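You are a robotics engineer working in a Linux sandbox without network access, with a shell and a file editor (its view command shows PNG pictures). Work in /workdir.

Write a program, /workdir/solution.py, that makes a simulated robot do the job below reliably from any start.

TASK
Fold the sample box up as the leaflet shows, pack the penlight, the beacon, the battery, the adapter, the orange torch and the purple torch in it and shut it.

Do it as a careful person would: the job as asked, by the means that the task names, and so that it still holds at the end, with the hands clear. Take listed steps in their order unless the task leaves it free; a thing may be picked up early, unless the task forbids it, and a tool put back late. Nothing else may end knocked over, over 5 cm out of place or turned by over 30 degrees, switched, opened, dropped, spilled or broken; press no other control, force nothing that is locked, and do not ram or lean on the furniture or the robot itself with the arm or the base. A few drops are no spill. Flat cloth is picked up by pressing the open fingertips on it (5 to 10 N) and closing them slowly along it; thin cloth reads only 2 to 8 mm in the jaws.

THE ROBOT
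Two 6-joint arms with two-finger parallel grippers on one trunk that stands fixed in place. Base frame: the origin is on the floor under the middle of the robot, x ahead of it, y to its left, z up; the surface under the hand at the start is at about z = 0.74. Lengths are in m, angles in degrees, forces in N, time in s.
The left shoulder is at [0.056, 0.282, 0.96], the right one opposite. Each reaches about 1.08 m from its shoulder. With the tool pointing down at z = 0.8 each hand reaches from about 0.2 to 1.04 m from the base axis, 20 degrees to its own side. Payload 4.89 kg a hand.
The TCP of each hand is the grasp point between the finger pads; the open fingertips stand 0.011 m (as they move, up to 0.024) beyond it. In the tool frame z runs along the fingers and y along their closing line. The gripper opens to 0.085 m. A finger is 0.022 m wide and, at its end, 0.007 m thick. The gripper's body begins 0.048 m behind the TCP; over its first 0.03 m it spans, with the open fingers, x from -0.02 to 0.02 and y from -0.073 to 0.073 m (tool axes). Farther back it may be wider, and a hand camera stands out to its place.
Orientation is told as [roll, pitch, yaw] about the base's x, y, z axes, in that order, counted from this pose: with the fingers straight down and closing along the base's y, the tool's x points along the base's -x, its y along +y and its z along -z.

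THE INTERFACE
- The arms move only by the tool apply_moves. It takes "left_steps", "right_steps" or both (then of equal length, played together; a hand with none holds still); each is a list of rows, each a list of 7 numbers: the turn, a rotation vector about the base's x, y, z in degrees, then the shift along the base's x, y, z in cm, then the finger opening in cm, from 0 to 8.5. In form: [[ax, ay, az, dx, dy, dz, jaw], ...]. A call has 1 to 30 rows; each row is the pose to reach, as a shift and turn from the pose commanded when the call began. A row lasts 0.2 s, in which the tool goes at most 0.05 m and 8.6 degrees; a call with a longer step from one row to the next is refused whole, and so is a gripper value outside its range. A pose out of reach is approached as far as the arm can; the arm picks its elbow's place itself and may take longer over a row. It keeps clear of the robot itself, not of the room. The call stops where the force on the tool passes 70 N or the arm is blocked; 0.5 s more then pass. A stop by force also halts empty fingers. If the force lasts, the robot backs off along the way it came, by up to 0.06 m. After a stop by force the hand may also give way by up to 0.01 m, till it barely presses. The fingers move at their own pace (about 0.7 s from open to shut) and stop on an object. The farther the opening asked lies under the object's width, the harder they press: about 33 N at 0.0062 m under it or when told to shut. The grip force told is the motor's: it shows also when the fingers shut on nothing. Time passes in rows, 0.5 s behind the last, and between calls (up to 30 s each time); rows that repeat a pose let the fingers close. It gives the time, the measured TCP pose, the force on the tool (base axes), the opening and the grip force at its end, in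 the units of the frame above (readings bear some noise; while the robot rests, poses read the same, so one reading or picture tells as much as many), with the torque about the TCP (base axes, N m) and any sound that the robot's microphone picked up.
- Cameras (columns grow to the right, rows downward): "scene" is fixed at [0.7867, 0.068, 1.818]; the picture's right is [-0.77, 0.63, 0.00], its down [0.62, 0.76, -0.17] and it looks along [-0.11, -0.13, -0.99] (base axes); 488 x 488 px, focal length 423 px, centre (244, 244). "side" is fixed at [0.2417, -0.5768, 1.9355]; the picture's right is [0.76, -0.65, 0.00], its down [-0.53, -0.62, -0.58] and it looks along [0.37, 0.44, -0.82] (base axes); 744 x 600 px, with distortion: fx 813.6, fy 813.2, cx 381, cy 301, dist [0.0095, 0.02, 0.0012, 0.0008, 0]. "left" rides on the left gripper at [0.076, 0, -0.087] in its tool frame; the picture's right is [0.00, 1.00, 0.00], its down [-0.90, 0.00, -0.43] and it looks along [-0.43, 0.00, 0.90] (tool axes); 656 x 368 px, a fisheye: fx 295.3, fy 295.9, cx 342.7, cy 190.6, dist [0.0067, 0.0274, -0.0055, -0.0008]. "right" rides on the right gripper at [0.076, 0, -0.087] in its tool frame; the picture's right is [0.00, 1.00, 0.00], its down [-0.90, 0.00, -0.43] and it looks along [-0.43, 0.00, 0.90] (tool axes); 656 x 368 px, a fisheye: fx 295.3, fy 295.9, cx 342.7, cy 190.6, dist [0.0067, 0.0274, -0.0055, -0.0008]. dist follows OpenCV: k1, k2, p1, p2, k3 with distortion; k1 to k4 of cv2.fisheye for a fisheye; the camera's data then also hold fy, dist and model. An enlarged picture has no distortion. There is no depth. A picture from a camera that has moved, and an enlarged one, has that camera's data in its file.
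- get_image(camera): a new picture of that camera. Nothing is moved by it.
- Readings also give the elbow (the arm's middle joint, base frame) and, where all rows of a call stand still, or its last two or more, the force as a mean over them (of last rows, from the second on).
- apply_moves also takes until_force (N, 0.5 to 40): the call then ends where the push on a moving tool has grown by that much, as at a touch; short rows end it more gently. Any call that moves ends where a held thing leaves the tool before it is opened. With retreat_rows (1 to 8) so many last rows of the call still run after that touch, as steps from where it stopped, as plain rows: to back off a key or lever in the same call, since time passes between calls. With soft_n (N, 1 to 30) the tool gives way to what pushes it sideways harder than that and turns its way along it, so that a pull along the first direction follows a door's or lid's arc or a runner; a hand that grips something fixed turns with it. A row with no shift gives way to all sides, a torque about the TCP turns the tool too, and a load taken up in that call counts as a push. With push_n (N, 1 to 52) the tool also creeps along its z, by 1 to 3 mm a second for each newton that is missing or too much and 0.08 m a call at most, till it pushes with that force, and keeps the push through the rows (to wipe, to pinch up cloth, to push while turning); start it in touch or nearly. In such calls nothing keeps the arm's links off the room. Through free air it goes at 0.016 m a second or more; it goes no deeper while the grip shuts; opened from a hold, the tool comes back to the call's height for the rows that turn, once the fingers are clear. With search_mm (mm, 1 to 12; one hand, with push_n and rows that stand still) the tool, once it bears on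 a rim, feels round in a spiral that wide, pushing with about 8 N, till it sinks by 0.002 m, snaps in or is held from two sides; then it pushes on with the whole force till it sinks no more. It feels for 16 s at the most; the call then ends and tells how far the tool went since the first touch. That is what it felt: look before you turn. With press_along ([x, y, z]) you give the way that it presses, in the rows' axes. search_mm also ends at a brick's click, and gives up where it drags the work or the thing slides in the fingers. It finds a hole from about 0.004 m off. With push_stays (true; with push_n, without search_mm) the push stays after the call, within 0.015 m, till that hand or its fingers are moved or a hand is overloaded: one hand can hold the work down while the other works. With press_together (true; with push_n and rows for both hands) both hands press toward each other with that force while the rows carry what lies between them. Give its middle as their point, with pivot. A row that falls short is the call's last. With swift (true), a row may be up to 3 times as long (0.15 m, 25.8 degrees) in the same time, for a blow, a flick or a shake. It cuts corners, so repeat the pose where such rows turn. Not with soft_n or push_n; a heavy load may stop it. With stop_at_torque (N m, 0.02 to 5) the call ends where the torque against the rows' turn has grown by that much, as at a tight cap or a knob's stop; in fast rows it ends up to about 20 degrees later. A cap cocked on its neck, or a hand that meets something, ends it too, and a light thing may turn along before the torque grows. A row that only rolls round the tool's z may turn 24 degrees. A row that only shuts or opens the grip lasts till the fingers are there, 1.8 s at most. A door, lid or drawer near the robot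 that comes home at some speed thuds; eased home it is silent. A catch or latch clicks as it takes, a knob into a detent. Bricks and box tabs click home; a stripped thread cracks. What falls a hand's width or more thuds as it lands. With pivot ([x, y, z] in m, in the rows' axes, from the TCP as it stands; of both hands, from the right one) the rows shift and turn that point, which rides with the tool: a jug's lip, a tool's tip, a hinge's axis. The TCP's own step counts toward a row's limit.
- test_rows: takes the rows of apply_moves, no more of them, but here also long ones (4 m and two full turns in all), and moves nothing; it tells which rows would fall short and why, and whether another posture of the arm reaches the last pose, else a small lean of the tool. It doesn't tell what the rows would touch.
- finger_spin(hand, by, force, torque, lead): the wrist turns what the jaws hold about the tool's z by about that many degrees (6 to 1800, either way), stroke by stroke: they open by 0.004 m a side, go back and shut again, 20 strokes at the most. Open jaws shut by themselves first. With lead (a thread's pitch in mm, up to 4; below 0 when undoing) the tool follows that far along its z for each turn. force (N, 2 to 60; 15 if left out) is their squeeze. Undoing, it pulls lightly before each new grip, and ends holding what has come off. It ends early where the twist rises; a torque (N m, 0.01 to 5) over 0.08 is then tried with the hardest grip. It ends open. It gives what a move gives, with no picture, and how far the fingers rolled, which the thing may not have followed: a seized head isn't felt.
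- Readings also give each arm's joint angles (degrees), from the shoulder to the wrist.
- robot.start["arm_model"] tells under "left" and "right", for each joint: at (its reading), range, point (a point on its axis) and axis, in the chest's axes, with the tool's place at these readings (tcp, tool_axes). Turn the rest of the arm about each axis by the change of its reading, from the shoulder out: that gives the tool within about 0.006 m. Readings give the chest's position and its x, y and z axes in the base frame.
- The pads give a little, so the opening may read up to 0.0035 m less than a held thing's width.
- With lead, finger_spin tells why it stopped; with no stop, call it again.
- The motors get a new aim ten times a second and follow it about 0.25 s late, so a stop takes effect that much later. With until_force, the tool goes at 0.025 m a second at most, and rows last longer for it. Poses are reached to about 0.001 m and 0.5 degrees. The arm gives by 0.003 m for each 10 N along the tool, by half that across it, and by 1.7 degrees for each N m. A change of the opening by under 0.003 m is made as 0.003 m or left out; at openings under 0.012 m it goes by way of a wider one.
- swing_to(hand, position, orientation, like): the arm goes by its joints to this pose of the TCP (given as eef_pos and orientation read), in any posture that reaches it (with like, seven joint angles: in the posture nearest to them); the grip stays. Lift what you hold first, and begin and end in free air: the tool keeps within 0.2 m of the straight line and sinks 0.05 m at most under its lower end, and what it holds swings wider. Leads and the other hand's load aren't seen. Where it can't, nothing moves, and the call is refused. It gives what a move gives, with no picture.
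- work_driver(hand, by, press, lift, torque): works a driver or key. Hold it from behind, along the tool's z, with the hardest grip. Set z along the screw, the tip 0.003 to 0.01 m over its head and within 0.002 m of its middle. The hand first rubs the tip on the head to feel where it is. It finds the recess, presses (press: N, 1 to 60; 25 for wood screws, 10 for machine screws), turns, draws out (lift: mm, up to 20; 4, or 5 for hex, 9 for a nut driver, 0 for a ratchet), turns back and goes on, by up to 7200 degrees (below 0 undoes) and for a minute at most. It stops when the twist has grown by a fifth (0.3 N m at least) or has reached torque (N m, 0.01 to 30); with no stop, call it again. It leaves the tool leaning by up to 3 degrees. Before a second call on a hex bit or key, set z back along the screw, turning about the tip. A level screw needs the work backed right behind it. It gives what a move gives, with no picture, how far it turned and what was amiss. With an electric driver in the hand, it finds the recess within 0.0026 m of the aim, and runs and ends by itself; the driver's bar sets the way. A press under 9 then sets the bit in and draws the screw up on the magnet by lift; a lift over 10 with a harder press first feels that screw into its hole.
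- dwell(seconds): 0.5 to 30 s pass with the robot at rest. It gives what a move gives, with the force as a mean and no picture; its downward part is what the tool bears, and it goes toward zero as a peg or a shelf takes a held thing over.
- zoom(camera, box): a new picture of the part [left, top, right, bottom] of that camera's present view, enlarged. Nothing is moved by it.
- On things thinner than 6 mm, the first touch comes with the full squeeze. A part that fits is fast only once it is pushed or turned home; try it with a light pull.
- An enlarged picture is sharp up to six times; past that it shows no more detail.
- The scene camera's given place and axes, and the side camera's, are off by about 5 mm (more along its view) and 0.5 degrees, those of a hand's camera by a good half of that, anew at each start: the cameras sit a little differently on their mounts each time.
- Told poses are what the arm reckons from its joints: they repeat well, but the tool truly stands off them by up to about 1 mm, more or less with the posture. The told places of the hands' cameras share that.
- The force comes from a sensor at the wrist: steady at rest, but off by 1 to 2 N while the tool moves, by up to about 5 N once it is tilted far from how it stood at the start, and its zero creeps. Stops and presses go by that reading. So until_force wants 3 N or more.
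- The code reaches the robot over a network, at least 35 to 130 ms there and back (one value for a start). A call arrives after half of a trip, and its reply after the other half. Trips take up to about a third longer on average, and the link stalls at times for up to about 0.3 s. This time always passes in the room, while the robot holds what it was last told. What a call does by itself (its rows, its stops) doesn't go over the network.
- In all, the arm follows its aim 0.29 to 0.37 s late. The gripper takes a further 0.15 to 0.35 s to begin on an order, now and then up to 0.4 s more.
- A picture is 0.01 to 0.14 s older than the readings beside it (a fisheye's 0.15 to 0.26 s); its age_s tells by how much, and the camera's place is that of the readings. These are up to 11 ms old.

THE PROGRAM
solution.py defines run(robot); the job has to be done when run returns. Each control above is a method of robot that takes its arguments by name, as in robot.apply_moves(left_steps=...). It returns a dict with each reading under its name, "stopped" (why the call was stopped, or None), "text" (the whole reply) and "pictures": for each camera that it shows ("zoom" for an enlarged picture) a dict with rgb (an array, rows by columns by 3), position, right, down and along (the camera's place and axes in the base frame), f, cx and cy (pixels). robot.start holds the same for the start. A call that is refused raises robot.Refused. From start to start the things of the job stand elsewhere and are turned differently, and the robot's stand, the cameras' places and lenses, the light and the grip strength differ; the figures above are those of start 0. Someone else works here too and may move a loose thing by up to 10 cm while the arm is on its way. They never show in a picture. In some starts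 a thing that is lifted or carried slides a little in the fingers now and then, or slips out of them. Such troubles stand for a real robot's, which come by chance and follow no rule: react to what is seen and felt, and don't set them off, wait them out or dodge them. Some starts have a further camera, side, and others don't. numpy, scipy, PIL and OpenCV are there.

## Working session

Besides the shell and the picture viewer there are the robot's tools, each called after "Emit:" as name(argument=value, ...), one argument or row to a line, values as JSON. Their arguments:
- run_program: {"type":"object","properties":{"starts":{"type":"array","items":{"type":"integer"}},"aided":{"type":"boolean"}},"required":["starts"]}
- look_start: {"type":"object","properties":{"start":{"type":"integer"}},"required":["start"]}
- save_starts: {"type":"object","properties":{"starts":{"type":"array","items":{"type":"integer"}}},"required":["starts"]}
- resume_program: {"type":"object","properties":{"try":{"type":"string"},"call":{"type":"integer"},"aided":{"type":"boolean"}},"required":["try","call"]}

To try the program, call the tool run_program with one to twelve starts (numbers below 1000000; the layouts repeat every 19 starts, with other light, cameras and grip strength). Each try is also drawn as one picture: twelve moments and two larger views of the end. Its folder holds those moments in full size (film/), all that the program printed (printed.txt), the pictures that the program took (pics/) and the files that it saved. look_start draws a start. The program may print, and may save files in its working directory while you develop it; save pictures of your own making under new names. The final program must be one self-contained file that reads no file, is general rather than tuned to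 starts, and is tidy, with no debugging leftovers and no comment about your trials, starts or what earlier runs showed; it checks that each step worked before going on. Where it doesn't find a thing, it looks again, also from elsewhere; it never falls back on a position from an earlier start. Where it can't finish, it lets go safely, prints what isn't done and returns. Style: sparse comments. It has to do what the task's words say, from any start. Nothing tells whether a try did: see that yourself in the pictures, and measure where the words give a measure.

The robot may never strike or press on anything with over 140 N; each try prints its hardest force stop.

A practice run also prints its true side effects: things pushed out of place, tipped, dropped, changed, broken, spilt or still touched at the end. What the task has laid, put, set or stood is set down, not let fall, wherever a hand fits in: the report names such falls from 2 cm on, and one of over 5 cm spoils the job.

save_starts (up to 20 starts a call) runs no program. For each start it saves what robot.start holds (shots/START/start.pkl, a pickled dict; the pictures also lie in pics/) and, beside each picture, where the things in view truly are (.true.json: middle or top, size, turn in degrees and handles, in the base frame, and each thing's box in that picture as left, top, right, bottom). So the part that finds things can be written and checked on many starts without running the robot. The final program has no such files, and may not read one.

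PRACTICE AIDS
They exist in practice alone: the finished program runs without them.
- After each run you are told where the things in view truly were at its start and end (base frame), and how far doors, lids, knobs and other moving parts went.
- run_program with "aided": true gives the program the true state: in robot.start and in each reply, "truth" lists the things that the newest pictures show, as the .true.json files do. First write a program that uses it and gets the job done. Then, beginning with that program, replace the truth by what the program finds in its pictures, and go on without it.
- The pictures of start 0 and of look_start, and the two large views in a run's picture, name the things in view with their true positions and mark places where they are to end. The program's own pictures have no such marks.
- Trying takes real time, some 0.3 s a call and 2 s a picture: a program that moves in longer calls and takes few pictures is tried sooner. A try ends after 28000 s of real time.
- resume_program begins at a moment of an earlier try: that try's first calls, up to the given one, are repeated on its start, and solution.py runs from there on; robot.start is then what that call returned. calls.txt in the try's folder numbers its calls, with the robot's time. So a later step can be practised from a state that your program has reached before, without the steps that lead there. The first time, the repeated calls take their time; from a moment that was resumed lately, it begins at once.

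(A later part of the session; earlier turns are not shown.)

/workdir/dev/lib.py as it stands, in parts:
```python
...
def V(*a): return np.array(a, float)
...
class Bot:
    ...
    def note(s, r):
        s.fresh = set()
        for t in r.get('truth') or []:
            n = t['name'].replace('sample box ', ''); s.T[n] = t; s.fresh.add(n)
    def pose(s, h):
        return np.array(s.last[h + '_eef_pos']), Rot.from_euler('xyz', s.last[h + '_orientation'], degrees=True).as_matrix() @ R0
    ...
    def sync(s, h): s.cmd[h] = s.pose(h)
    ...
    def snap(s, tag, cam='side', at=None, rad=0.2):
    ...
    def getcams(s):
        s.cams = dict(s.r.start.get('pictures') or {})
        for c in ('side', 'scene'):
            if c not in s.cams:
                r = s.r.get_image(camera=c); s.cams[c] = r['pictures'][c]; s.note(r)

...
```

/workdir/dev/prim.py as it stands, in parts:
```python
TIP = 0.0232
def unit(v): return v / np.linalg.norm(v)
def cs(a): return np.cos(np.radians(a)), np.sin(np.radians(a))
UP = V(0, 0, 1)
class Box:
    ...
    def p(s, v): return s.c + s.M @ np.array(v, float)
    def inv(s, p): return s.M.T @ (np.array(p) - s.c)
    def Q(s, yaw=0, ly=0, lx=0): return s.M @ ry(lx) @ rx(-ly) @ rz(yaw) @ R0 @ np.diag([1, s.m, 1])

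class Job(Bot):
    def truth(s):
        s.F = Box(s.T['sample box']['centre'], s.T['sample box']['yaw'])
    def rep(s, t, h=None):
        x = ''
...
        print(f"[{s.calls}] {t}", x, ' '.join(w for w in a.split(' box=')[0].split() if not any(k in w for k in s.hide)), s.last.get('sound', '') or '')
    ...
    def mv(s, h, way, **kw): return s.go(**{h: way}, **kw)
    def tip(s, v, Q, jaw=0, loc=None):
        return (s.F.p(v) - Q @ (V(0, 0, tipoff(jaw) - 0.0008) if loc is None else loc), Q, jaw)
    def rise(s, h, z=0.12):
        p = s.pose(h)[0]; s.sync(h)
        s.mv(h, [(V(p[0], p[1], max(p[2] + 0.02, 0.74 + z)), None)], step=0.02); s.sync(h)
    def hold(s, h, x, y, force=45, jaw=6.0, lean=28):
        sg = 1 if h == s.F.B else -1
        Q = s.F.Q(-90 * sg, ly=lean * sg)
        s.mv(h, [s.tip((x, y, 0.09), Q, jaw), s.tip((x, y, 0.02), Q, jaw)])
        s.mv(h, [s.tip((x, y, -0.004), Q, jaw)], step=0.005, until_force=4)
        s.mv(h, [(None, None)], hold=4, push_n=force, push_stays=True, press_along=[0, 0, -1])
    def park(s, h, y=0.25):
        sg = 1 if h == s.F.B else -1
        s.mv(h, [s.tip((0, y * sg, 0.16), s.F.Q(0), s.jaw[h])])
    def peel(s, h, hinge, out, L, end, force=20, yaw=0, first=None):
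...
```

```bash
cd /workdir; cat dev/prim.py; cat dev/e3.py dev/e4.py dev/e5.py; cat dev/m.py dev/mk.sh
```

```text
TIP = 0.0232
def unit(v): return v / np.linalg.norm(v)
def cs(a): return np.cos(np.radians(a)), np.sin(np.radians(a))
UP = V(0, 0, 1)
class Box:
    def __init__(s, c, yaw):
        ey = rz(yaw) @ V(0, 1, 0); ex = rz(yaw) @ V(1, 0, 0)
        s.m = 1 if ey[1] > 0 else -1
        s.M = np.array([ex * s.m, ey, UP]).T; s.c = V(c[0], c[1], 0.74)
        s.A, s.B = ('right', 'left') if s.m > 0 else ('left', 'right')
    def p(s, v): return s.c + s.M @ np.array(v, float)
    def inv(s, p): return s.M.T @ (np.array(p) - s.c)
    def Q(s, yaw=0, ly=0, lx=0): return s.M @ ry(lx) @ rx(-ly) @ rz(yaw) @ R0 @ np.diag([1, s.m, 1])

class Job(Bot):
    def truth(s):
        s.F = Box(s.T['sample box']['centre'], s.T['sample box']['yaw'])
    def rep(s, t, h=None):
        x = ''
        if h: x = f"tip={s.F.inv(s.pose(h)[0] + s.pose(h)[1][:, 2] * TIP) * 1e3} f={s.F.M.T @ s.force(h)} j={s.last[h + '_opening'] * 1e3:.0f}"
        a = s.angles().replace('left ', 'L').replace('right ', 'R').replace(' ear', 'E').replace(' wall', 'W').replace('lid wing', 'wing').replace('W top', ' top')
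        print(f"[{s.calls}] {t}", x, ' '.join(w for w in a.split(' box=')[0].split() if not any(k in w for k in s.hide)), s.last.get('sound', '') or '')
    hide = ()
    def mv(s, h, way, **kw): return s.go(**{h: way}, **kw)
    def tip(s, v, Q, jaw=0, loc=None):
        return (s.F.p(v) - Q @ (V(0, 0, tipoff(jaw) - 0.0008) if loc is None else loc), Q, jaw)
    def rise(s, h, z=0.12):
        p = s.pose(h)[0]; s.sync(h)
        s.mv(h, [(V(p[0], p[1], max(p[2] + 0.02, 0.74 + z)), None)], step=0.02); s.sync(h)
    def hold(s, h, x, y, force=45, jaw=6.0, lean=28):
        sg = 1 if h == s.F.B else -1
        Q = s.F.Q(-90 * sg, ly=lean * sg)
        s.mv(h, [s.tip((x, y, 0.09), Q, jaw), s.tip((x, y, 0.02), Q, jaw)])
        s.mv(h, [s.tip((x, y, -0.004), Q, jaw)], step=0.005, until_force=4)
        s.mv(h, [(None, None)], hold=4, push_n=force, push_stays=True, press_along=[0, 0, -1])
    def park(s, h, y=0.25):
        sg = 1 if h == s.F.B else -1
        s.mv(h, [s.tip((0, y * sg, 0.16), s.F.Q(0), s.jaw[h])])
    def peel(s, h, hinge, out, L, end, force=20, yaw=0, first=None):
        F = s.F; hinge = V(*hinge, 0.0015); out = V(*out, 0); Q = F.Q(yaw)
        loc = V(-0.011 * np.sign((F.M @ out) @ Q[:, 0]), 0, TIP)
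        at = lambda r, z: (F.p(hinge + out * r + UP * (z - 0.0015)) - Q @ loc, Q, 0)
        s.mv(h, [at(L + 0.003, 0.08), at(L + 0.003, 0.012)])
        s.mv(h, [at(L + 0.003, -0.003)], step=0.002, until_force=3)
        s.mv(h, [(None, None)], hold=5, push_n=force, press_along=list(F.M @ -out))
        def polar():
            p, Qn = s.pose(h); e = F.inv(p + Qn @ loc) - hinge
            return np.hypot(e @ out, e[2]), np.degrees(np.arctan2(e[2], e @ out))
        ray = lambda a: out * cs(a)[0] + UP * cs(a)[1]
        r, a = polar(); r0 = r
        while a < end - 3:
            b = min(end, a + (10 if a < 15 else 25)); p0 = s.cmd[h][0]
            n = int(np.ceil(np.radians(b - a) * r / 0.003))
            s.mv(h, [(p0 + F.M @ (ray(t) - ray(a)) * r, None) for t in np.linspace(a, b, n + 1)[1:]], hold=1, push_n=force, press_along=list(F.M @ -ray((a + b) / 2)))
            r, a = polar(); s.rep(f'peel r={r * 1e3:.1f} a={a:.0f}', h)
            if r < r0 * 0.8: print('SLIP'); return False
        return True
    def side(s, sx):
        F = s.F; A = F.A
        s.peel(A, (sx * 0.0865, -0.03), (sx, 0), 0.049, 110)
        p = s.pose(A)[0]; s.sync(A); Q = F.Q(0)
        s.mv(A, [s.tip((sx * 0.062, -0.03, 0.0355), Q)], step=0.003, hold=1); s.rep('over', A)
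        s.mv(A, [s.tip((sx * 0.075, -0.03, 0.05), Q), s.tip((sx * 0.085, -0.03, 0.075), Q)], step=0.006); s.sync(A); s.rep('free', A)
    def ear(s, h, sx, sy, end=150, side=72):
        F = s.F; Q = F.Q(0)
        up = V(sx * cs(side)[0], 0, cs(side)[1]); inn = V(-sx * cs(side)[1], 0, cs(side)[0]); fw = V(0, sy, 0)
        def at(a, gap=0.0):
            d = fw * cs(a)[0] + inn * cs(a)[1]; n = fw * cs(a)[1] - inn * cs(a)[0]
            e = V(sx * 0.0865, sy * 0.088, 0.0015) + up * 0.024 + d * 0.038
            n2 = unit(V(n[0], n[1], 0))
            return s.tip(e + n2 * (0.0015 + gap + 0.011 * abs(n2[0]) + 0.008 * abs(n2[1])), Q)
        p0 = at(0, 0.016)
        s.mv(h, [(p0[0] + UP * 0.07, Q, 0), p0])
        s.mv(h, [at(a) for a in np.linspace(0, end, 16)], step=0.01, hold=1); s.rep('ear', h)
        s.mv(h, [at(a) for a in np.linspace(end, 65, 8)], step=0.015)
        s.mv(h, [(s.cmd[h][0] + UP * 0.06, None)]); s.rep('free', h)
    def chain(s, al, be, d):
        ray = lambda a: V(0, -cs(a)[0], cs(a)[1])
        a = al + be
        return V(0, -0.0916, 0.0015) + 0.049 * ray(al) + 0.007 * ray(al + min(be, 90)) + d * ray(a) + 0.0015 * V(0, -cs(a)[1], -cs(a)[0])
    def front_up(s):
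        F = s.F; A = F.A
        s.hold(F.B, 0, 0.04, force=35, jaw=4, lean=25)
        s.peel(A, (0, -0.0916), (0, -1), 0.101, 50, force=8, yaw=90)
        p = s.pose(A)[0]; s.sync(A); Q = F.Q(90)
        s.mv(A, [(p + F.M @ V(0, -0.03, 0.01), None)], step=0.006); s.sync(A); s.rep('free', A)
        s.mv(A, [s.tip((0, -0.21, 0.06), Q), s.tip((0, -0.21, 0.008), Q)])
        s.snap('a', 'side', F.p((0, -0.1, 0.04)), 0.12)
        for y, z in ((-0.19, 0.018), (-0.17, 0.045), (-0.145, 0.065), (-0.12, 0.075), (-0.10, 0.08), (-0.085, 0.08)):
            s.mv(A, [s.tip((0, y - 0.011, z), Q)], step=0.006); s.rep('raise', A)
        s.snap('b', 'side', F.p((0, -0.1, 0.04)), 0.12)
        s.mv(A, [s.tip((0, -0.13, 0.075), Q), s.tip((0, -0.17, 0.07), Q)], step=0.01); s.rep('free', A)
    def roll(s):
        F = s.F; A = F.A; jaw = 4.0
        def at(y, z, lean, jaw=jaw):
            Q = F.Q(0, ly=-lean)
            return (F.p((0, y, z)) - Q @ V(0, s.F.m * jaw / 200, tipoff(jaw) - 0.0008), Q, jaw)
        s.mv(A, [at(-0.17, 0.07, 15)])
        for y, z, lean in ((-0.13, 0.072, 15), (-0.10, 0.078, 15), (-0.08, 0.078, 15), (-0.068, 0.07, 15), (-0.06, 0.06, 10), (-0.056, 0.05, 5), (-0.056, 0.04, 0), (-0.056, 0.03, 0), (-0.056, 0.022, 0)):
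            s.mv(A, [at(y, z, lean)], step=0.005); s.rep('roll', A)
            if z in (0.07, 0.04): s.snap('c', 'side', F.p((0, -0.08, 0.04)), 0.12)
        for jw in (3.2, 2.4, 1.6, 1.0, 0.4):
            s.mv(A, [at(-0.0935 + max(jw, 1.0) / 100, 0.02, 0, jw)], hold=3); s.rep('pinch', A)
        s.snap('d', 'side', F.p((0, -0.08, 0.04)), 0.12)
        s.mv(A, [(None, None, 3.0)], hold=3); s.rep('open', A)
        s.mv(A, [(s.cmd[A][0] + UP * 0.07, None)]); s.rep('up', A)
        s.snap('e', 'side', F.p((0, -0.04, 0.04)), 0.14)
def run(robot):
    j = Job(robot); j.getcams(); j.truth(); F = j.F; A = F.A; j.hide = ('W', 'lid', 'wing', 'L', 'top')
    j.rise(F.B, 0.05)
    j.hold(F.B, -0.035, 0.04, force=30, jaw=3)
    y = -0.03; Q = F.Q(0)
    def at(a, r=0.040):
        c, s = cs(a); e = V(0.0865, y, 0.0015) + r * V(c, 0, s) + 0.0015 * V(s, 0, -c)
        if a < 90: e[0] = 0.0865 + 0.049 * c + 0.0015 * s; e[2] = 0.0015 + 0.03 * s
        return j.tip(e + V(0.011, 0, 0), Q)
    j.mv(A, [j.tip((0.16, y, 0.05), Q), j.tip((0.155, y, 0.012), Q)])
    def fold(top, wait=0):
        j.mv(A, [at(a) for a in list(range(50, top, 10)) + [top]], step=0.01, hold=2); j.rep((top, wait), A)
        for k in range(0, wait, 30): j.last = robot.dwell(seconds=min(30, wait)); j.note(j.last)
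        if top == 180: j.snap('b', 'side', F.p((0.08, y, 0.03)), 0.12)
        j.mv(A, [at(a) for a in range(top, 45, -10)], step=0.01, hold=2); j.rep('  free')
    j.mv(A, [at(30), at(40)], step=0.01)
    fold(138, 10); fold(138, 20); fold(138, 30); fold(138, 60); fold(138, 120)
    for k in range(2): j.last = robot.dwell(seconds=30); j.note(j.last); j.rep("later")
    j.snap('c', 'side', F.p((0.08, y, 0.03)), 0.12)
def run(robot):
    j = Job(robot); j.getcams(); j.truth(); F = j.F
    j.park(F.A, 0.2)
    j.hold(F.B, -0.015, 0.04)
    j.side(1)
    j.rise(F.B, 0.05); j.truth()
    j.park(F.A, 0.2)
    j.hold(F.B, 0.015, 0.04)
    j.side(-1); j.truth()
    j.ear(F.A, -1, -1); j.ear(F.A, 1, -1)
    j.snap('a', 'side', F.p((0, 0, 0.03)), 0.16)
    j.park(F.A, 0.2); j.rise(F.B); j.park(F.B, 0.2); j.truth()
    j.hold(F.A, 0, -0.01, force=20, jaw=4, lean=15)
    j.ear(F.B, -1, 1); j.ear(F.B, 1, 1)
    j.park(F.B, 0.2); j.rise(F.A); j.park(F.A, 0.2); j.rep('end')
    j.snap('b', 'side', F.p((0, 0, 0.03)), 0.16)
def run(robot):
    j = Job(robot); j.getcams(); j.truth()
    j.hide = ("back", "lid", "wing"); j.front_up(); j.roll()
import sys, glob, cv2, numpy as np, os
# montage: m.py run cols size [patterns]
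run = sorted(glob.glob(f'/workdir/runs/{sys.argv[1]}*'))[-1] if sys.argv[1] != 'last' else max(glob.glob('/workdir/runs/*'), key=os.path.getmtime)
cols = int(sys.argv[2]); W = int(sys.argv[3])
fs = [f for p in (sys.argv[4:] or ['s*.png']) for f in sorted(glob.glob(run + '/' + p)) if f.endswith('png')]
ims = []
for f in fs:
    im = cv2.imread(f); im = cv2.resize(im, (W, int(im.shape[0] * W / im.shape[1])), interpolation=cv2.INTER_AREA if W < im.shape[1] else cv2.INTER_CUBIC)
    cv2.putText(im, os.path.basename(f)[:-4], (4, 16), 0, 0.55, (0, 0, 255), 2); ims.append(im)
rows = []
for i in range(0, len(ims), cols):
    r = ims[i:i + cols]; H = max(x.shape[0] for x in r)
    r = [np.pad(x, ((0, H - x.shape[0]), (0, 0), (0, 0))) for x in r] + [np.zeros((H, W, 3), np.uint8)] * (cols - len(r))
    rows.append(np.hstack(r))
cv2.imwrite('/workdir/tmp/a.png', np.vstack(rows)); print(run, len(ims))
#!/bin/bash
cat /workdir/dev/lib.py /workdir/dev/prim.py /workdir/dev/$1 > /workdir/solution.py
python3 -m py_compile /workdir/solution.py
```

View /workdir/start0/pics/000_side.png

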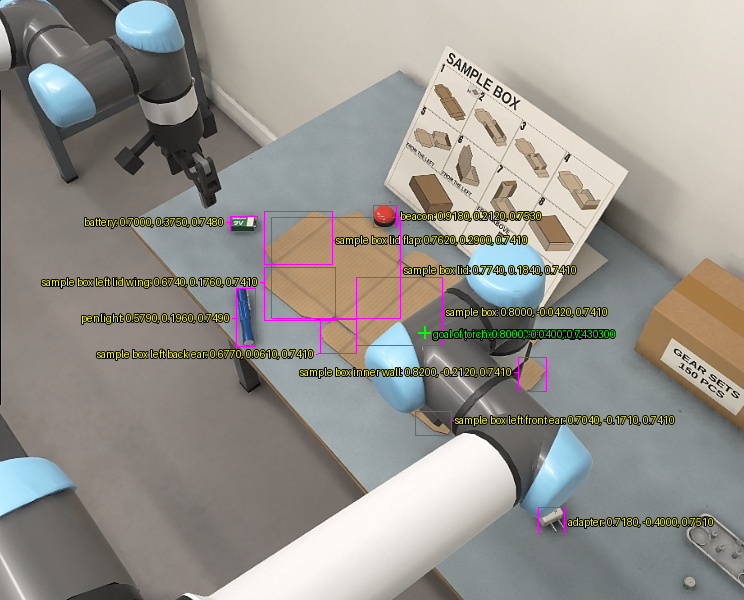

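View /workdir/tmp/rect_raw.png

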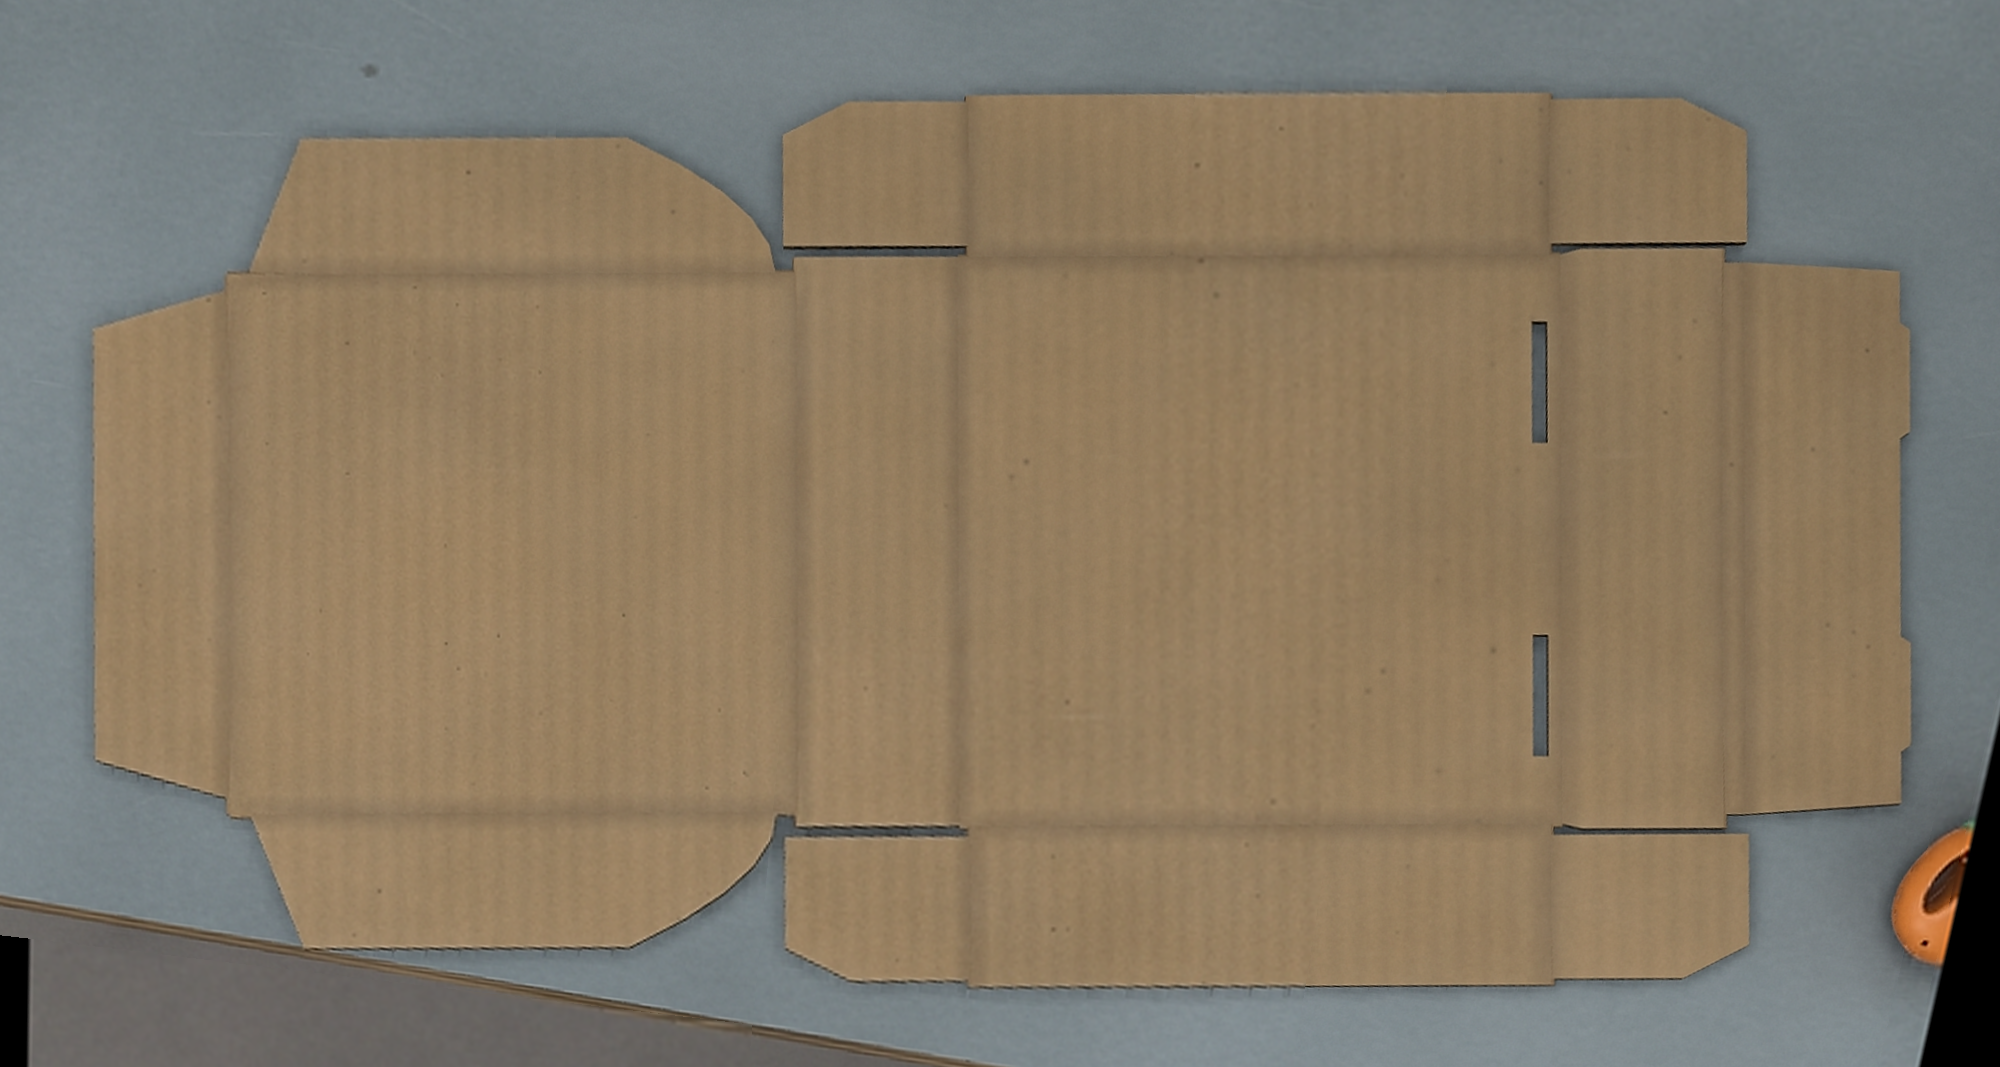

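```bash
cd /workdir; ls tmp shots/1 shots/1/pics runs/013_start1 runs/013_start1/* | head -100; python3 -c "
import json
d=json.load(open('shots/1/pics/'+[f for f in __import__('os').listdir('shots/1/pics') if 'side.true' in f][0]))
for t in (d if isinstance(d,list) else d.get('things',d)): print(t)
"
```

```text
runs/013_start1/calls.txt
runs/013_start1/film.png
runs/013_start1/printed.txt
runs/013_start1/s01_c.json
runs/013_start1/s01_c.png
runs/013_start1/solution.py

runs/013_start1:
calls.txt
film
film.png
pics
printed.txt
s01_c.json
s01_c.png
solution.py

runs/013_start1/film:
00_26s.png
01_37s.png
02_43s.png
03_59s.png
04_86s.png
05_123s.png
06_130s.png
07_191s.png
08_259s.png
09_320s.png
10_354s.png
11_384s.png

runs/013_start1/pics:
027_side.json
027_side.png
028_scene.json
028_scene.png
072_zoom.json
072_zoom.png

shots/1:
pics
start.pkl

shots/1/pics:
000_left.json
000_left.png
000_left.true.json
000_right.json
000_right.png
000_right.true.json
000_scene.json
000_scene.png
000_scene.true.json
000_side.json
000_side.png
000_side.true.json

tmp:
a.png
b.png
c.png
geo.py
rect.py
rect_raw.png
{'name': 'sample box', 'centre': [0.62, -0.182, 0.741], 'size': [0.173, 0.183, 0.003], 'yaw': -5.0, 'tilt': 0, 'foot_top_z': [0.74, 0.743], 'box': [280, 326, 459, 442]}
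{'name': 'penlight', 'centre': [0.651, 0.302, 0.749], 'size': [0.116, 0.021, 0.018], 'yaw': -40.0, 'tilt': 0, 'foot_top_z': [0.739, 0.758], 'box': [117, 258, 189, 278]}
{'name': 'sample box inside', 'top': [0.62, -0.18, 0.743], 'size': [0.146, 0.146], 'yaw': -5.0}
{'name': 'beacon', 'centre': [0.884, 0.322, 0.753], 'size': [0.044, 0.044, 0.026], 'yaw': 3.0, 'tilt': 0, 'foot_top_z': [0.74, 0.766], 'box': [226, 205, 249, 224]}
{'name': 'battery', 'centre': [0.758, 0.243, 0.748], 'size': [0.048, 0.026, 0.017], 'yaw': -129.0, 'tilt': 0, 'foot_top_z': [0.74, 0.757], 'box': [212, 241, 230, 262]}
{'name': 'adapter', 'centre': [0.814, -0.505, 0.751], 'size': [0.06, 0.034, 0.022], 'yaw': -67.0, 'tilt': 0, 'foot_top_z': [0.74, 0.762], 'box': [618, 366, 667, 395]}
{'name': 'torch', 'centre': [0.543, -0.462, 0.751], 'size': [0.063, 0.026, 0.036], 'yaw': -17.0, 'tilt': 105, 'foot_top_z': [0.732, 0.77], 'box': [511, 470, 563, 519]}
{'name': 'torch', 'centre': [0.645, -0.481, 0.751], 'size': [0.063, 0.026, 0.036], 'yaw': -20.0, 'tilt': 105, 'foot_top_z': [0.732, 0.77], 'box': [560, 427, 609, 469]}
{'name': 'sample box lid flap', 'centre': [0.648, 0.151, 0.741], 'handles': [[0.649, 0.163, 0.741]], 'moves': 'turns', 'axis': [1.0, -0.08, 0.0], 'pivot': [0.647, 0.13, 0.741], 'now': 0.0, 'shut_open': [90.0, 0.0], 'box': [175, 277, 257, 322]}
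{'name': 'sample box left lid wing', 'centre': [0.539, 0.056, 0.741], 'handles': [[0.526, 0.069, 0.741]], 'moves': 'turns', 'axis': [0.08, 1.0, 0.0], 'pivot': [0.558, 0.051, 0.741], 'now': 0.0, 'shut_open': [90.0, 0.0], 'box': [170, 326, 256, 371]}
{'name': 'sample box lid', 'centre': [0.639, 0.044, 0.741], 'moves': 'turns', 'axis': [1.0, -0.08, 0.0], 'pivot': [0.632, -0.042, 0.741], 'now': 0.0, 'shut_open': [90.0, 0.0], 'box': [182, 281, 334, 367]}
{'name': 'sample box inner wall', 'centre': [0.606, -0.353, 0.741], 'handles': [[0.604, -0.369, 0.741]], 'moves': 'turns', 'axis': [-1.0, 0.08, 0.0], 'pivot': [0.608, -0.329, 0.741], 'now': 0.0, 'shut_open': [90.0, 0.0], 'box': [420, 389, 521, 477]}
{'name': 'sample box wall top', 'centre': [0.608, -0.326, 0.741], 'moves': 'turns', 'axis': [-1.0, 0.08, 0.0], 'pivot': [0.608, -0.322, 0.741], 'now': -0.0, 'shut_open': [90.0, 0.0], 'box': [415, 388, 491, 461]}
{'name': 'sample box right lid wing', 'centre': [0.74, 0.039, 0.741], 'handles': [[0.755, 0.049, 0.741]], 'moves': 'turns', 'axis': [-0.08, -1.0, 0.0], 'pivot': [0.721, 0.038, 0.741], 'now': 0.0, 'shut_open': [90.0, 0.0], 'box': [263, 276, 335, 315]}
{'name': 'sample box front wall', 'centre': [0.61, -0.298, 0.741], 'moves': 'turns', 'axis': [-1.0, 0.08, 0.0], 'pivot': [0.612, -0.273, 0.741], 'now': -0.0, 'shut_open': [90.0, 0.0], 'box': [383, 372, 490, 460]}
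{'name': 'sample box right front ear', 'centre': [0.721, -0.308, 0.741], 'handles': [[0.715, -0.331, 0.741]], 'moves': 'turns', 'axis': [-1.0, 0.08, 0.0], 'pivot': [0.724, -0.279, 0.741], 'now': -0.0, 'shut_open': [90.0, 0.0], 'box': [458, 356, 507, 389]}
```

```bash
cd /workdir; python3 -c "import mujoco" 2>&1 | tail -1; cat >> dev/prim.py <<'EOF'
    def wait(s, t):
        s.last = s.r.dwell(seconds=t); s.note(s.last)
    def side2(s, sx, y=-0.03, top=138):
        F = s.F; A = F.A; Q = F.Q(0)
        def at(a, r=0.040):
            c, n = cs(a); e = V(r * c + 0.0015 * n, 0, r * n - 0.0015 * c)
            if a < 90: e[0] = 0.049 * c + 0.0015 * n; e[2] = 0.036
            e[2] = min(e[2], 0.036)
            if a >= 90: e[0] = (e[2] + 0.0015 * c) * c / n + 0.0015 * n
            return s.tip((sx * (0.0865 + e[0] + 0.011), y, 0.0015 + e[2]), Q)
        s.peel(A, (sx * 0.0865, y), (sx, 0), 0.049, 50, force=17)
        s.mv(A, [at(a) for a in (60, 70, 80, 90)], step=0.006, hold=1); s.rep(('90', s.F.inv(s.cmd[A][0] - UP * TIP) * 1e3), A)
        s.sync(A)
        s.mv(A, [at(a) for a in (100, 110, 120, 130, top)], step=0.006, hold=1); s.rep('over', A)
        s.wait(10)
        s.mv(A, [at(a) for a in (130, 120, 105, 90, 70)], step=0.012)
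        s.mv(A, [(s.cmd[A][0] + UP * 0.04, None)]); s.sync(A); s.rep('free', A)
    def ear2(s, h, sx, sy, end=135, side=80, wait=8):
        F = s.F; Q = F.Q(0)
        up = V(sx * cs(side)[0], 0, cs(side)[1]); inn = V(-sx * cs(side)[1], 0, cs(side)[0]); fw = V(0, sy, 0)
        def at(a, gap=0.0):
            d = fw * cs(a)[0] + inn * cs(a)[1]; n = fw * cs(a)[1] - inn * cs(a)[0]
            e = V(sx * 0.0865, sy * 0.088, 0.0015) + up * 0.02 + d * 0.038
            n2 = unit(V(n[0], n[1], 0))
            return s.tip(e + n2 * (0.0015 + gap + 0.011 * abs(n2[0]) + 0.008 * abs(n2[1])), Q)
        p0 = at(0, 0.012)
        s.mv(h, [(p0[0] + UP * 0.05, Q, 0), p0])
        s.mv(h, [at(a) for a in np.linspace(0, end, 12)], step=0.012, hold=1); s.rep('ear', h)
        s.wait(wait)
        s.mv(h, [at(a) for a in np.linspace(end, 70, 6)], step=0.015)
        s.mv(h, [(s.cmd[h][0] + UP * 0.05, None)]); s.rep('free', h)
EOF
cat > dev/e6.py <<'EOF'
def run(robot):
    j = Job(robot); j.getcams(); j.truth(); F = j.F; j.hide = ('W', 'lid', 'wing', 'top')
    j.park(F.A, 0.2)
    j.hold(F.B, -0.015, 0.04)
    j.side2(1)
    j.rise(F.B, 0.05); j.truth()
    j.park(F.A, 0.2)
    j.hold(F.B, 0.015, 0.04)
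    j.side2(-1); j.truth()
    j.ear2(F.A, -1, -1); j.ear2(F.A, 1, -1)
    j.park(F.A, 0.2); j.rise(F.B); j.park(F.B, 0.2); j.truth()
    j.hold(F.A, 0, -0.01, force=20, jaw=4, lean=15)
    j.ear2(F.B, -1, 1); j.ear2(F.B, 1, 1)
    j.park(F.B, 0.2); j.rise(F.A); j.park(F.A, 0.2); j.rep('end')
    j.snap('b', 'side', F.p((0, 0, 0.03)), 0.16); j.rep('end')
EOF
dev/mk.sh e6.py
```

```text
(no output)
```

Emit:
run_program(
  starts=[1],
  aided=true,
)

```text
start 1: the program ran to its end; ended at 170 s after 65 calls; force stops 0; side effects: none; picture: runs/014_start1/film.png
truly, at the start (base frame, m): sample box middle [0.62, -0.182, 0.741], turned -5.0 degrees; penlight middle [0.651, 0.302, 0.749], turned -40.0 degrees; sample box inside top [0.62, -0.18, 0.743], turned -5.0 degrees; beacon middle [0.884, 0.322, 0.753], turned 3.0 degrees; battery middle [0.758, 0.243, 0.748], turned -129.0 degrees; adapter middle [0.814, -0.505, 0.751], turned -67.0 degrees; torch middle [0.543, -0.462, 0.751], turned -17.0 degrees; torch middle [0.645, -0.481, 0.751], turned -20.0 degrees; sample box lid flap middle [0.648, 0.151, 0.741], turned to 0.0 degrees (shut 90.0, open 0.0); sample box left lid wing middle [0.539, 0.056, 0.741], turned to 0.0 degrees (shut 90.0, open 0.0); sample box lid middle [0.639, 0.044, 0.741], turned to 0.0 degrees (shut 90.0, open 0.0); sample box inner wall middle [0.606, -0.353, 0.741], turned to 0.0 degrees (shut 90.0, open 0.0); sample box wall top middle [0.608, -0.326, 0.741], turned to -0.0 degrees (shut 90.0, open 0.0); sample box right lid wing middle [0.74, 0.039, 0.741], turned to 0.0 degrees (shut 90.0, open 0.0); sample box front wall middle [0.61, -0.298, 0.741], turned to -0.0 degrees (shut 90.0, open 0.0);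 sample box right front ear middle [0.721, -0.308, 0.741], turned to -0.0 degrees (shut 90.0, open 0.0)
truly, at the end (base frame, m): sample box middle [0.624, -0.183, 0.741], turned -5.0 degrees; penlight middle [0.651, 0.302, 0.749], turned -40.0 degrees; sample box inside top [0.624, -0.181, 0.743], turned -5.0 degrees; beacon middle [0.884, 0.322, 0.753], turned 3.0 degrees; battery middle [0.758, 0.243, 0.748], turned -129.0 degrees; adapter middle [0.814, -0.505, 0.751], turned -67.0 degrees; torch middle [0.543, -0.462, 0.751], turned -17.0 degrees; torch middle [0.645, -0.481, 0.751], turned -20.0 degrees; sample box lid middle [0.643, 0.044, 0.742], turned to -0.2 degrees (shut 90.0, open 0.0); sample box inner wall middle [0.61, -0.354, 0.742], turned to -0.0 degrees (shut 90.0, open 0.0); sample box wall top middle [0.612, -0.326, 0.742], turned to -0.0 degrees (shut 90.0, open 0.0); sample box right back ear middle [0.698, -0.095, 0.772], turned to 79.1 degrees (shut 90.0, open 0.0); sample box left front ear middle [0.551, -0.271, 0.773], turned to 78.0 degrees (shut 90.0, open 0.0); sample box right front ear middle [0.681, -0.282, 0.772], turned to 78.4 degrees (shut 90.0, open 0.0); sample box left back ear middle [0.565, -0.084, 0.772], turned to 78.8 degrees (shut 90.0, open 0.0); sample box back wall middle [0.634, -0.067, 0.742], turned to 0.1 degrees (shut 90.0, open 0.0)
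truly, parts that move: sample box lid flap turns from 90 (shut) to 0 (open) degrees: 0 at the start, 0 to 0 on the way, 0 at the end; sample box left lid wing turns from 90 (shut) to 0 (open) degrees: 0 at the start, 0 to 0 on the way, 0 at the end; sample box lid turns from 90 (shut) to 0 (open) degrees: 0 at the start, -0.4 to 0 on the way, -0.2 at the end; sample box inner wall turns from 90 (shut) to 0 (open) degrees: 0 at the start, 0 to 0 on the way, -0 at the end; sample box wall top turns from 90 (shut) to 0 (open) degrees: -0 at the start, -0 to -0 on the way, -0 at the end; sample box right lid wing turns from 90 (shut) to 0 (open) degrees: 0 at the start, 0 to 0 on the way, -0 at the end; sample box front wall turns from 90 (shut) to 0 (open) degrees: -0 at the start, -0 to 0.2 on the way, 0.1 at the end; sample box right front ear turns from 90 (shut) to 0 (open) degrees: -0 at the start, -2.9 to 133.4 on the way, 78.4 at the end
=47.6 a=10 tip=[144.3 -30.5  10.1] f=[16.  -0.1 -1.3] j=0 LbackE=0 Lside=0 RbackE=0 RfrontE=-0 Rside=12 
[9] peel r=47.4 a=21 tip=[141.6 -30.5  19.1] f=[16.8  0.2  0.5] j=0 LbackE=0 Lside=0 RbackE=0 RfrontE=-0 Rside=22 
[10] peel r=47.8 a=50 tip=[128.3 -30.9  38.3] f=[13.7 -0.7  9.5] j=0 LbackE=0 Lside=0 RbackE=0 RfrontE=-0 Rside=50 
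[11] ('90', array([ 99. , -30. ,  37.5])) tip=[ 95.2 -28.8  32.4] f=[ 4.9 -0.2  2.5] j=0 LbackE=0 Lside=0 RbackE=0 RfrontE=-0 Rside=94 
[12] over tip=[ 68.8 -30.2  30.6] f=[ 5.3 -0.4  2.7] j=0 LbackE=0 Lside=0 RbackE=-2 RfrontE=-2 Rside=135 
[15] free tip=[113.6 -29.9  76.5] f=[-1.   0.3  0.4] j=0 LbackE=0 Lside=0 RbackE=-1 RfrontE=-1 Rside=80 
[25] peel r=46.7 a=1 tip=[-144.1  -30.8    2.8] f=[-13.3  -3.1  -1.4] j=0 LbackE=1 LfrontE=-0 Lside=8 RbackE=-1 Rside=80 
[26] peel r=45.4 a=11 tip=[-142.1  -31.1   10.5] f=[-14.8  -4.1  -1.5] j=0 LbackE=1 LfrontE=-0 Lside=17 RbackE=-1 Rside=80 
[27] peel r=44.6 a=23 tip=[-138.5  -30.9   19.1] f=[-14.1  -3.9   0.8] j=0 LbackE=1 LfrontE=-0 Lside=28 RbackE=-1 Rside=80 
[28] peel r=42.1 a=53 tip=[-122.5  -30.2   35.4] f=[-10.1  -2.    4.9] j=0 LbackE=1 LfrontE=-0 Lside=56 RbackE=-1 Rside=80 
[29] ('90', array([-99. , -30. ,  37.5])) tip=[-97.6 -29.7  36.5] f=[-4.8  0.7  1.9] j=0 LbackE=1 LfrontE=-0 Lside=88 RbackE=-1 Rside=80 
[30] over tip=[-68.8 -29.8  30. ] f=[-4.6 -0.   1.8] j=0 LbackE=-0 LfrontE=-0 Lside=134 RbackE=-1 Rside=80 
[33] free tip=[-114.2  -30.    77.4] f=[-0.8 -0.3 -0.1] j=0 LbackE=-0 LfrontE=-0 Lside=79 RbackE=-1 Rside=80 
[35] ear tip=[-53.2 -71.7  26.5] f=[-0.2 -1.   0.4] j=0 LfrontE=133 Lside=79 RbackE=-1 Rside=80 
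[38] free tip=[ -58.8 -113.    77.7] f=[-0.1 -0.3  0.1] j=0 LbackE=-0 LfrontE=78 Lside=76 RbackE=-1 Rside=80 
[40] ear tip=[ 53.3 -71.9  26.2] f=[-0.9 -0.8  0.6] j=0 LfrontE=78 Lside=76 RbackE=-1 RfrontE=133 Rside=81 
[43] free tip=[  58.8 -113.2   77.5] f=[-0.9  0.1  0.3] j=0 LbackE=-0 Lside=76 RbackE=-1 RfrontE=78 Rside=77 
[52] ear tip=[-53.6  71.8  26.2] f=[0.1 0.7 0. ] j=0 LbackE=134 LfrontE=78 Lside=80 RfrontE=78 Rside=77 
[55] free tip=[-59.9 113.3  76.6] f=[-0.4 -0.1 -0.1] j=0 LbackE=79 LfrontE=78 Lside=75 RfrontE=78 Rside=77 
[57] ear tip=[53.3 72.2 25.4] f=[-1.3 -0.4  0.8] j=0 LbackE=79 LfrontE=78 Lside=75 RbackE=134 RfrontE=78 Rside=78 
[60] free tip=[ 59.2 113.2  76.6] f=[-0.6  0.  -0.5] j=0 LfrontE=78 Lside=75 RbackE=79 RfrontE=78 Rside=76 
[64] end  LbackE=79 LfrontE=78 RbackE=79 RfrontE=78 
[65] end  LbackE=79 LfrontE=78 RbackE=79 RfrontE=78
```

```bash
cd /workdir
cat > dev/e7.py <<'EOF'
def run(robot):
    j = Job(robot); j.getcams(); j.truth(); F = j.F; A = F.A; s = j
    j.hide = ("back", "lid", "wing")
    s.hold(F.B, 0, 0.05, force=35, jaw=4, lean=25)
    s.peel(A, (0, -0.0916), (0, -1), 0.101, 30, force=8, yaw=90)
    p = s.pose(A)[0]; s.sync(A); Q = F.Q(90)
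    s.mv(A, [(p + F.M @ V(0, -0.03, 0.01), None)], step=0.006); s.sync(A); s.rep('free', A)
    s.mv(A, [s.tip((0, -0.21, 0.06), Q), s.tip((0, -0.21, 0.005), Q)])
    for y, z in ((-0.19, 0.012), (-0.17, 0.040), (-0.145, 0.06), (-0.12, 0.07), (-0.10, 0.074), (-0.08, 0.074)):
        s.mv(A, [s.tip((0, y - 0.011, z), Q)], step=0.006); s.rep('raise', A)
    s.snap('b', 'side', F.p((0, -0.07, 0.04)), 0.12)
    for u, z in ((15, 71), (22, 63), (30, 55), (38, 47), (43, 38), (42, 30), (37, 23), (31, 19), (25, 17), (20, 17), (17, 17)):
        s.mv(A, [s.tip((0, -0.0916 + u / 1e3, z / 1e3), Q)], step=0.004); s.rep('roll', A)
        if z in (55, 30): s.snap('c', 'side', F.p((0, -0.07, 0.04)), 0.12)
    s.mv(A, [s.tip((0, -0.05, 0.02), Q), s.tip((0, -0.03, 0.08), Q)], step=0.006); s.rep('off', A)
    s.snap('d', 'side', F.p((0, -0.07, 0.04)), 0.12)
EOF
dev/mk.sh e7.py
```

```text
(no output)
```

Emit:
resume_program(
  try="014_start1",
  call=65,
  aided=true,
)

```text
start 1: the program ran to its end; ended at 223 s after 35 calls; force stops 0; side effects: sample box is still touched; picture: runs/015_start1/film.png
truly, at the start (base frame, m): sample box middle [0.62, -0.182, 0.741], turned -5.0 degrees; penlight middle [0.651, 0.302, 0.749], turned -40.0 degrees; sample box inside top [0.62, -0.18, 0.743], turned -5.0 degrees; beacon middle [0.884, 0.322, 0.753], turned 3.0 degrees; battery middle [0.758, 0.243, 0.748], turned -129.0 degrees; adapter middle [0.814, -0.505, 0.751], turned -67.0 degrees; torch middle [0.543, -0.462, 0.751], turned -17.0 degrees; torch middle [0.645, -0.481, 0.751], turned -20.0 degrees; sample box lid flap middle [0.648, 0.151, 0.741], turned to 0.0 degrees (shut 90.0, open 0.0); sample box left lid wing middle [0.539, 0.056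, 0.741], turned to 0.0 degrees (shut 90.0, open 0.0); sample box lid middle [0.639, 0.044, 0.741], turned to 0.0 degrees (shut 90.0, open 0.0); sample box inner wall middle [0.606, -0.353, 0.741], turned to 0.0 degrees (shut 90.0, open 0.0); sample box wall top middle [0.608, -0.326, 0.741], turned to -0.0 degrees (shut 90.0, open 0.0); sample box right lid wing middle [0.74, 0.039, 0.741], turned to 0.0 degrees (shut 90.0, open 0.0); sample box front wall middle [0.61, -0.298, 0.741], turned to -0.0 degrees (shut 90.0, open 0.0); sample box right front ear middle [0.721, -0.308, 0.741], turned to -0.0 degrees (shut 90.0, open 0.0)
truly, at the end (base frame, m): sample box middle [0.625, -0.183, 0.741], turned -5.0 degrees; penlight middle [0.651, 0.302, 0.749], turned -40.0 degrees; sample box inside top [0.625, -0.181, 0.743], turned -5.0 degrees; beacon middle [0.884, 0.322, 0.753], turned 3.0 degrees; battery middle [0.758, 0.243, 0.748], turned -129.0 degrees; adapter middle [0.814, -0.505, 0.751], turned -67.0 degrees; torch middle [0.543, -0.462, 0.751], turned -17.0 degrees; torch middle [0.645, -0.481, 0.751], turned -20.0 degrees; sample box back wall middle [0.635, -0.067, 0.742], turned to 0.3 degrees (shut 90.0, open 0.0); sample box right back ear middle [0.699, -0.095, 0.772], turned to 79.0 degrees (shut 90.0, open 0.0); sample box left back ear middle [0.566, -0.084, 0.772], turned to 78.8 degrees (shut 90.0, open 0.0); sample box right side middle [0.717, -0.191, 0.765], turned to 75.5 degrees (shut 90.0, open 0.0); sample box left side middle [0.532, -0.175, 0.765], turned to 75.2 degrees (shut 90.0, open 0.0); sample box right front ear middle [0.681, -0.282, 0.772], turned to 78.4 degrees (shut 90.0, open 0.0); sample box left front ear middle [0.552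, -0.271, 0.773], turned to 77.9 degrees (shut 90.0, open 0.0); sample box front wall middle [0.615, -0.299, 0.742], turned to 1.9 degrees (shut 90.0, open 0.0)
truly, parts that move: sample box lid flap turns from 90 (shut) to 0 (open) degrees: 0 at the start, 0 to 0 on the way, 0 at the end; sample box left lid wing turns from 90 (shut) to 0 (open) degrees: 0 at the start, 0 to 0 on the way, 0 at the end; sample box lid turns from 90 (shut) to 0 (open) degrees: 0 at the start, -0.4 to 0 on the way, -0.1 at the end; sample box inner wall turns from 90 (shut) to 0 (open) degrees: 0 at the start, -0.7 to 13.9 on the way, -0.7 at the end; sample box wall top turns from 90 (shut) to 0 (open) degrees: -0 at the start, -0 to 15.5 on the way, 0.2 at the end; sample box right lid wing turns from 90 (shut) to 0 (open) degrees: 0 at the start, 0 to 0 on the way, -0 at the end; sample box front wall turns from 90 (shut) to 0 (open) degrees: -0 at the start, -0 to 16.3 on the way, 1.9 at the end; sample box right front ear turns from 90 (shut) to 0 (open) degrees: -0 at the start, -2.9 to 133.4 on the way, 78.4 at the end
[9] peel r=101.2 a=9 tip=[   0.4 -202.5   17.8] f=[-1.2 -6.1  0.5] j=0 frontW=6 innerW=4 Lside=75 Rside=76 top=4 
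[10] peel r=100.4 a=19 tip=[   0.4 -197.3   35. ] f=[-0.4 -5.2  0.3] j=0 frontW=11 innerW=9 Lside=75 Rside=76 top=10 
[11] peel r=98.7 a=30 tip=[   0.5 -187.7   51.4] f=[-0.8 -6.4  1.9] j=0 frontW=16 innerW=14 Lside=75 Rside=76 top=16 
[12] free tip=[  -0.2 -215.7   60.7] f=[-0.7  0.1  0.1] j=0 frontW=2 innerW=-1 Lside=75 Rside=76 top=0 
[14] raise tip=[   0.7 -201.1   12.3] f=[-0.3  0.2  0.3] j=0 frontW=2 innerW=-1 Lside=75 Rside=76 top=0 
[15] raise tip=[   0.  -180.9   39.8] f=[-1.4  0.5 -0.2] j=0 frontW=2 innerW=-1 Lside=75 Rside=76 top=0 
[16] raise tip=[   0.2 -156.3   60. ] f=[-0.5 -0.   0.2] j=0 frontW=2 innerW=-1 LfrontE=78 RfrontE=78 top=0 
[17] raise tip=[   0.4 -131.    69.5] f=[-0.5  0.1  0. ] j=0 frontW=2 innerW=-1 LfrontE=78 RfrontE=78 top=0 
[18] raise tip=[   0.7 -111.4   73.8] f=[-0.4  0.2  0.3] j=0 frontW=2 LfrontE=78 RfrontE=78 Rside=76 top=0 
[19] raise tip=[  0.3 -90.7  74. ] f=[-0.1  0.2  0.5] j=0 frontW=2 LfrontE=78 RfrontE=78 Rside=76 top=0 
[21] roll tip=[  0.7 -76.8  71.4] f=[-0.   0.3  0.3] j=0 frontW=2 LfrontE=78 Lside=75 RfrontE=78 Rside=76 
[22] roll tip=[  0.4 -69.9  62.9] f=[-0.5 -0.3  0.8] j=0 frontW=2 LfrontE=78 Lside=75 RfrontE=78 Rside=76 
[23] roll tip=[  0.3 -61.9  54.8] f=[-0.5 -0.2  0.6] j=0 frontW=2 LfrontE=78 Lside=75 RfrontE=78 Rside=76 
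[25] roll tip=[  0.1 -53.   46.9] f=[-1.  -0.1  0. ] j=0 frontW=2 LfrontE=78 Lside=75 RfrontE=78 Rside=76 
[26] roll tip=[  0.4 -48.3  38.1] f=[-0.8 -0.3  0.5] j=0 frontW=2 LfrontE=78 Lside=75 RfrontE=78 Rside=76 
[27] roll tip=[  0.5 -49.8  30. ] f=[-0.   0.2  0.7] j=0 frontW=2 LfrontE=78 RfrontE=78 Rside=76 top=0 
[29] roll tip=[  0.7 -54.8  22.9] f=[-0.7 -0.5  0.4] j=0 frontW=2 LfrontE=78 RfrontE=78 Rside=76 top=0 
[30] roll tip=[  0.3 -60.5  18.8] f=[-0.8 -0.1  0.3] j=0 frontW=2 LfrontE=78 RfrontE=78 Rside=76 top=0 
[31] roll tip=[  0.  -67.   16.7] f=[-0.3  0.5  0.3] j=0 frontW=2 LfrontE=78 RfrontE=78 Rside=76 top=0 
[32] roll tip=[  0.3 -71.2  16.8] f=[-0.   0.4  0.3] j=0 frontW=2 innerW=-1 LfrontE=78 RfrontE=78 top=0 
[33] roll tip=[  0.5 -74.9  17. ] f=[-0.8  0.1  0.4] j=0 frontW=2 innerW=-1 LfrontE=78 RfrontE=78 top=0 
[34] off tip=[  0.5 -30.1  80.2] f=[-0.8 -0.3  0.3] j=0 frontW=2 LfrontE=78 Lside=75 RfrontE=78 Rside=76
```

```bash
cd /workdir; cat > dev/e7.py <<'EOF'
def run(robot):
    j = Job(robot); j.getcams(); j.truth(); F = j.F; A = F.A; s = j
    j.hide = ("back", "lid", "wing")
    s.hold(F.B, 0, 0.05, force=35, jaw=4, lean=25)
    s.peel(A, (0, -0.0916), (0, -1), 0.101, 33, force=8, yaw=90)
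    s.sync(A); Q = F.Q(90)
    for y, z in ((-0.165, 0.048), (-0.145, 0.058), (-0.12, 0.068), (-0.10, 0.074), (-0.08, 0.074)):
        s.mv(A, [s.tip((0, y - 0.011, z), Q)], step=0.006); s.rep('raise', A)
    s.snap('b', 'side', F.p((0, -0.07, 0.04)), 0.12); s.sync(A)
    for u, z in ((15, 71), (22, 63), (30, 55), (38, 47), (43, 38), (42, 30), (37, 23), (31, 19), (25, 17), (20, 17), (17, 17)):
        s.mv(A, [s.tip((0, -0.0916 + u / 1e3, z / 1e3), Q)], step=0.004); s.rep('roll', A)
        if z in (55, 30): s.snap('c', 'side', F.p((0, -0.07, 0.04)), 0.12)
    s.mv(A, [s.tip((0, -0.05, 0.02), Q), s.tip((0, -0.03, 0.08), Q)], step=0.006); s.rep('off', A)
    s.snap('d', 'side', F.p((0, -0.07, 0.04)), 0.12)
EOF
dev/mk.sh e7.py
```

```text
(no output)
```

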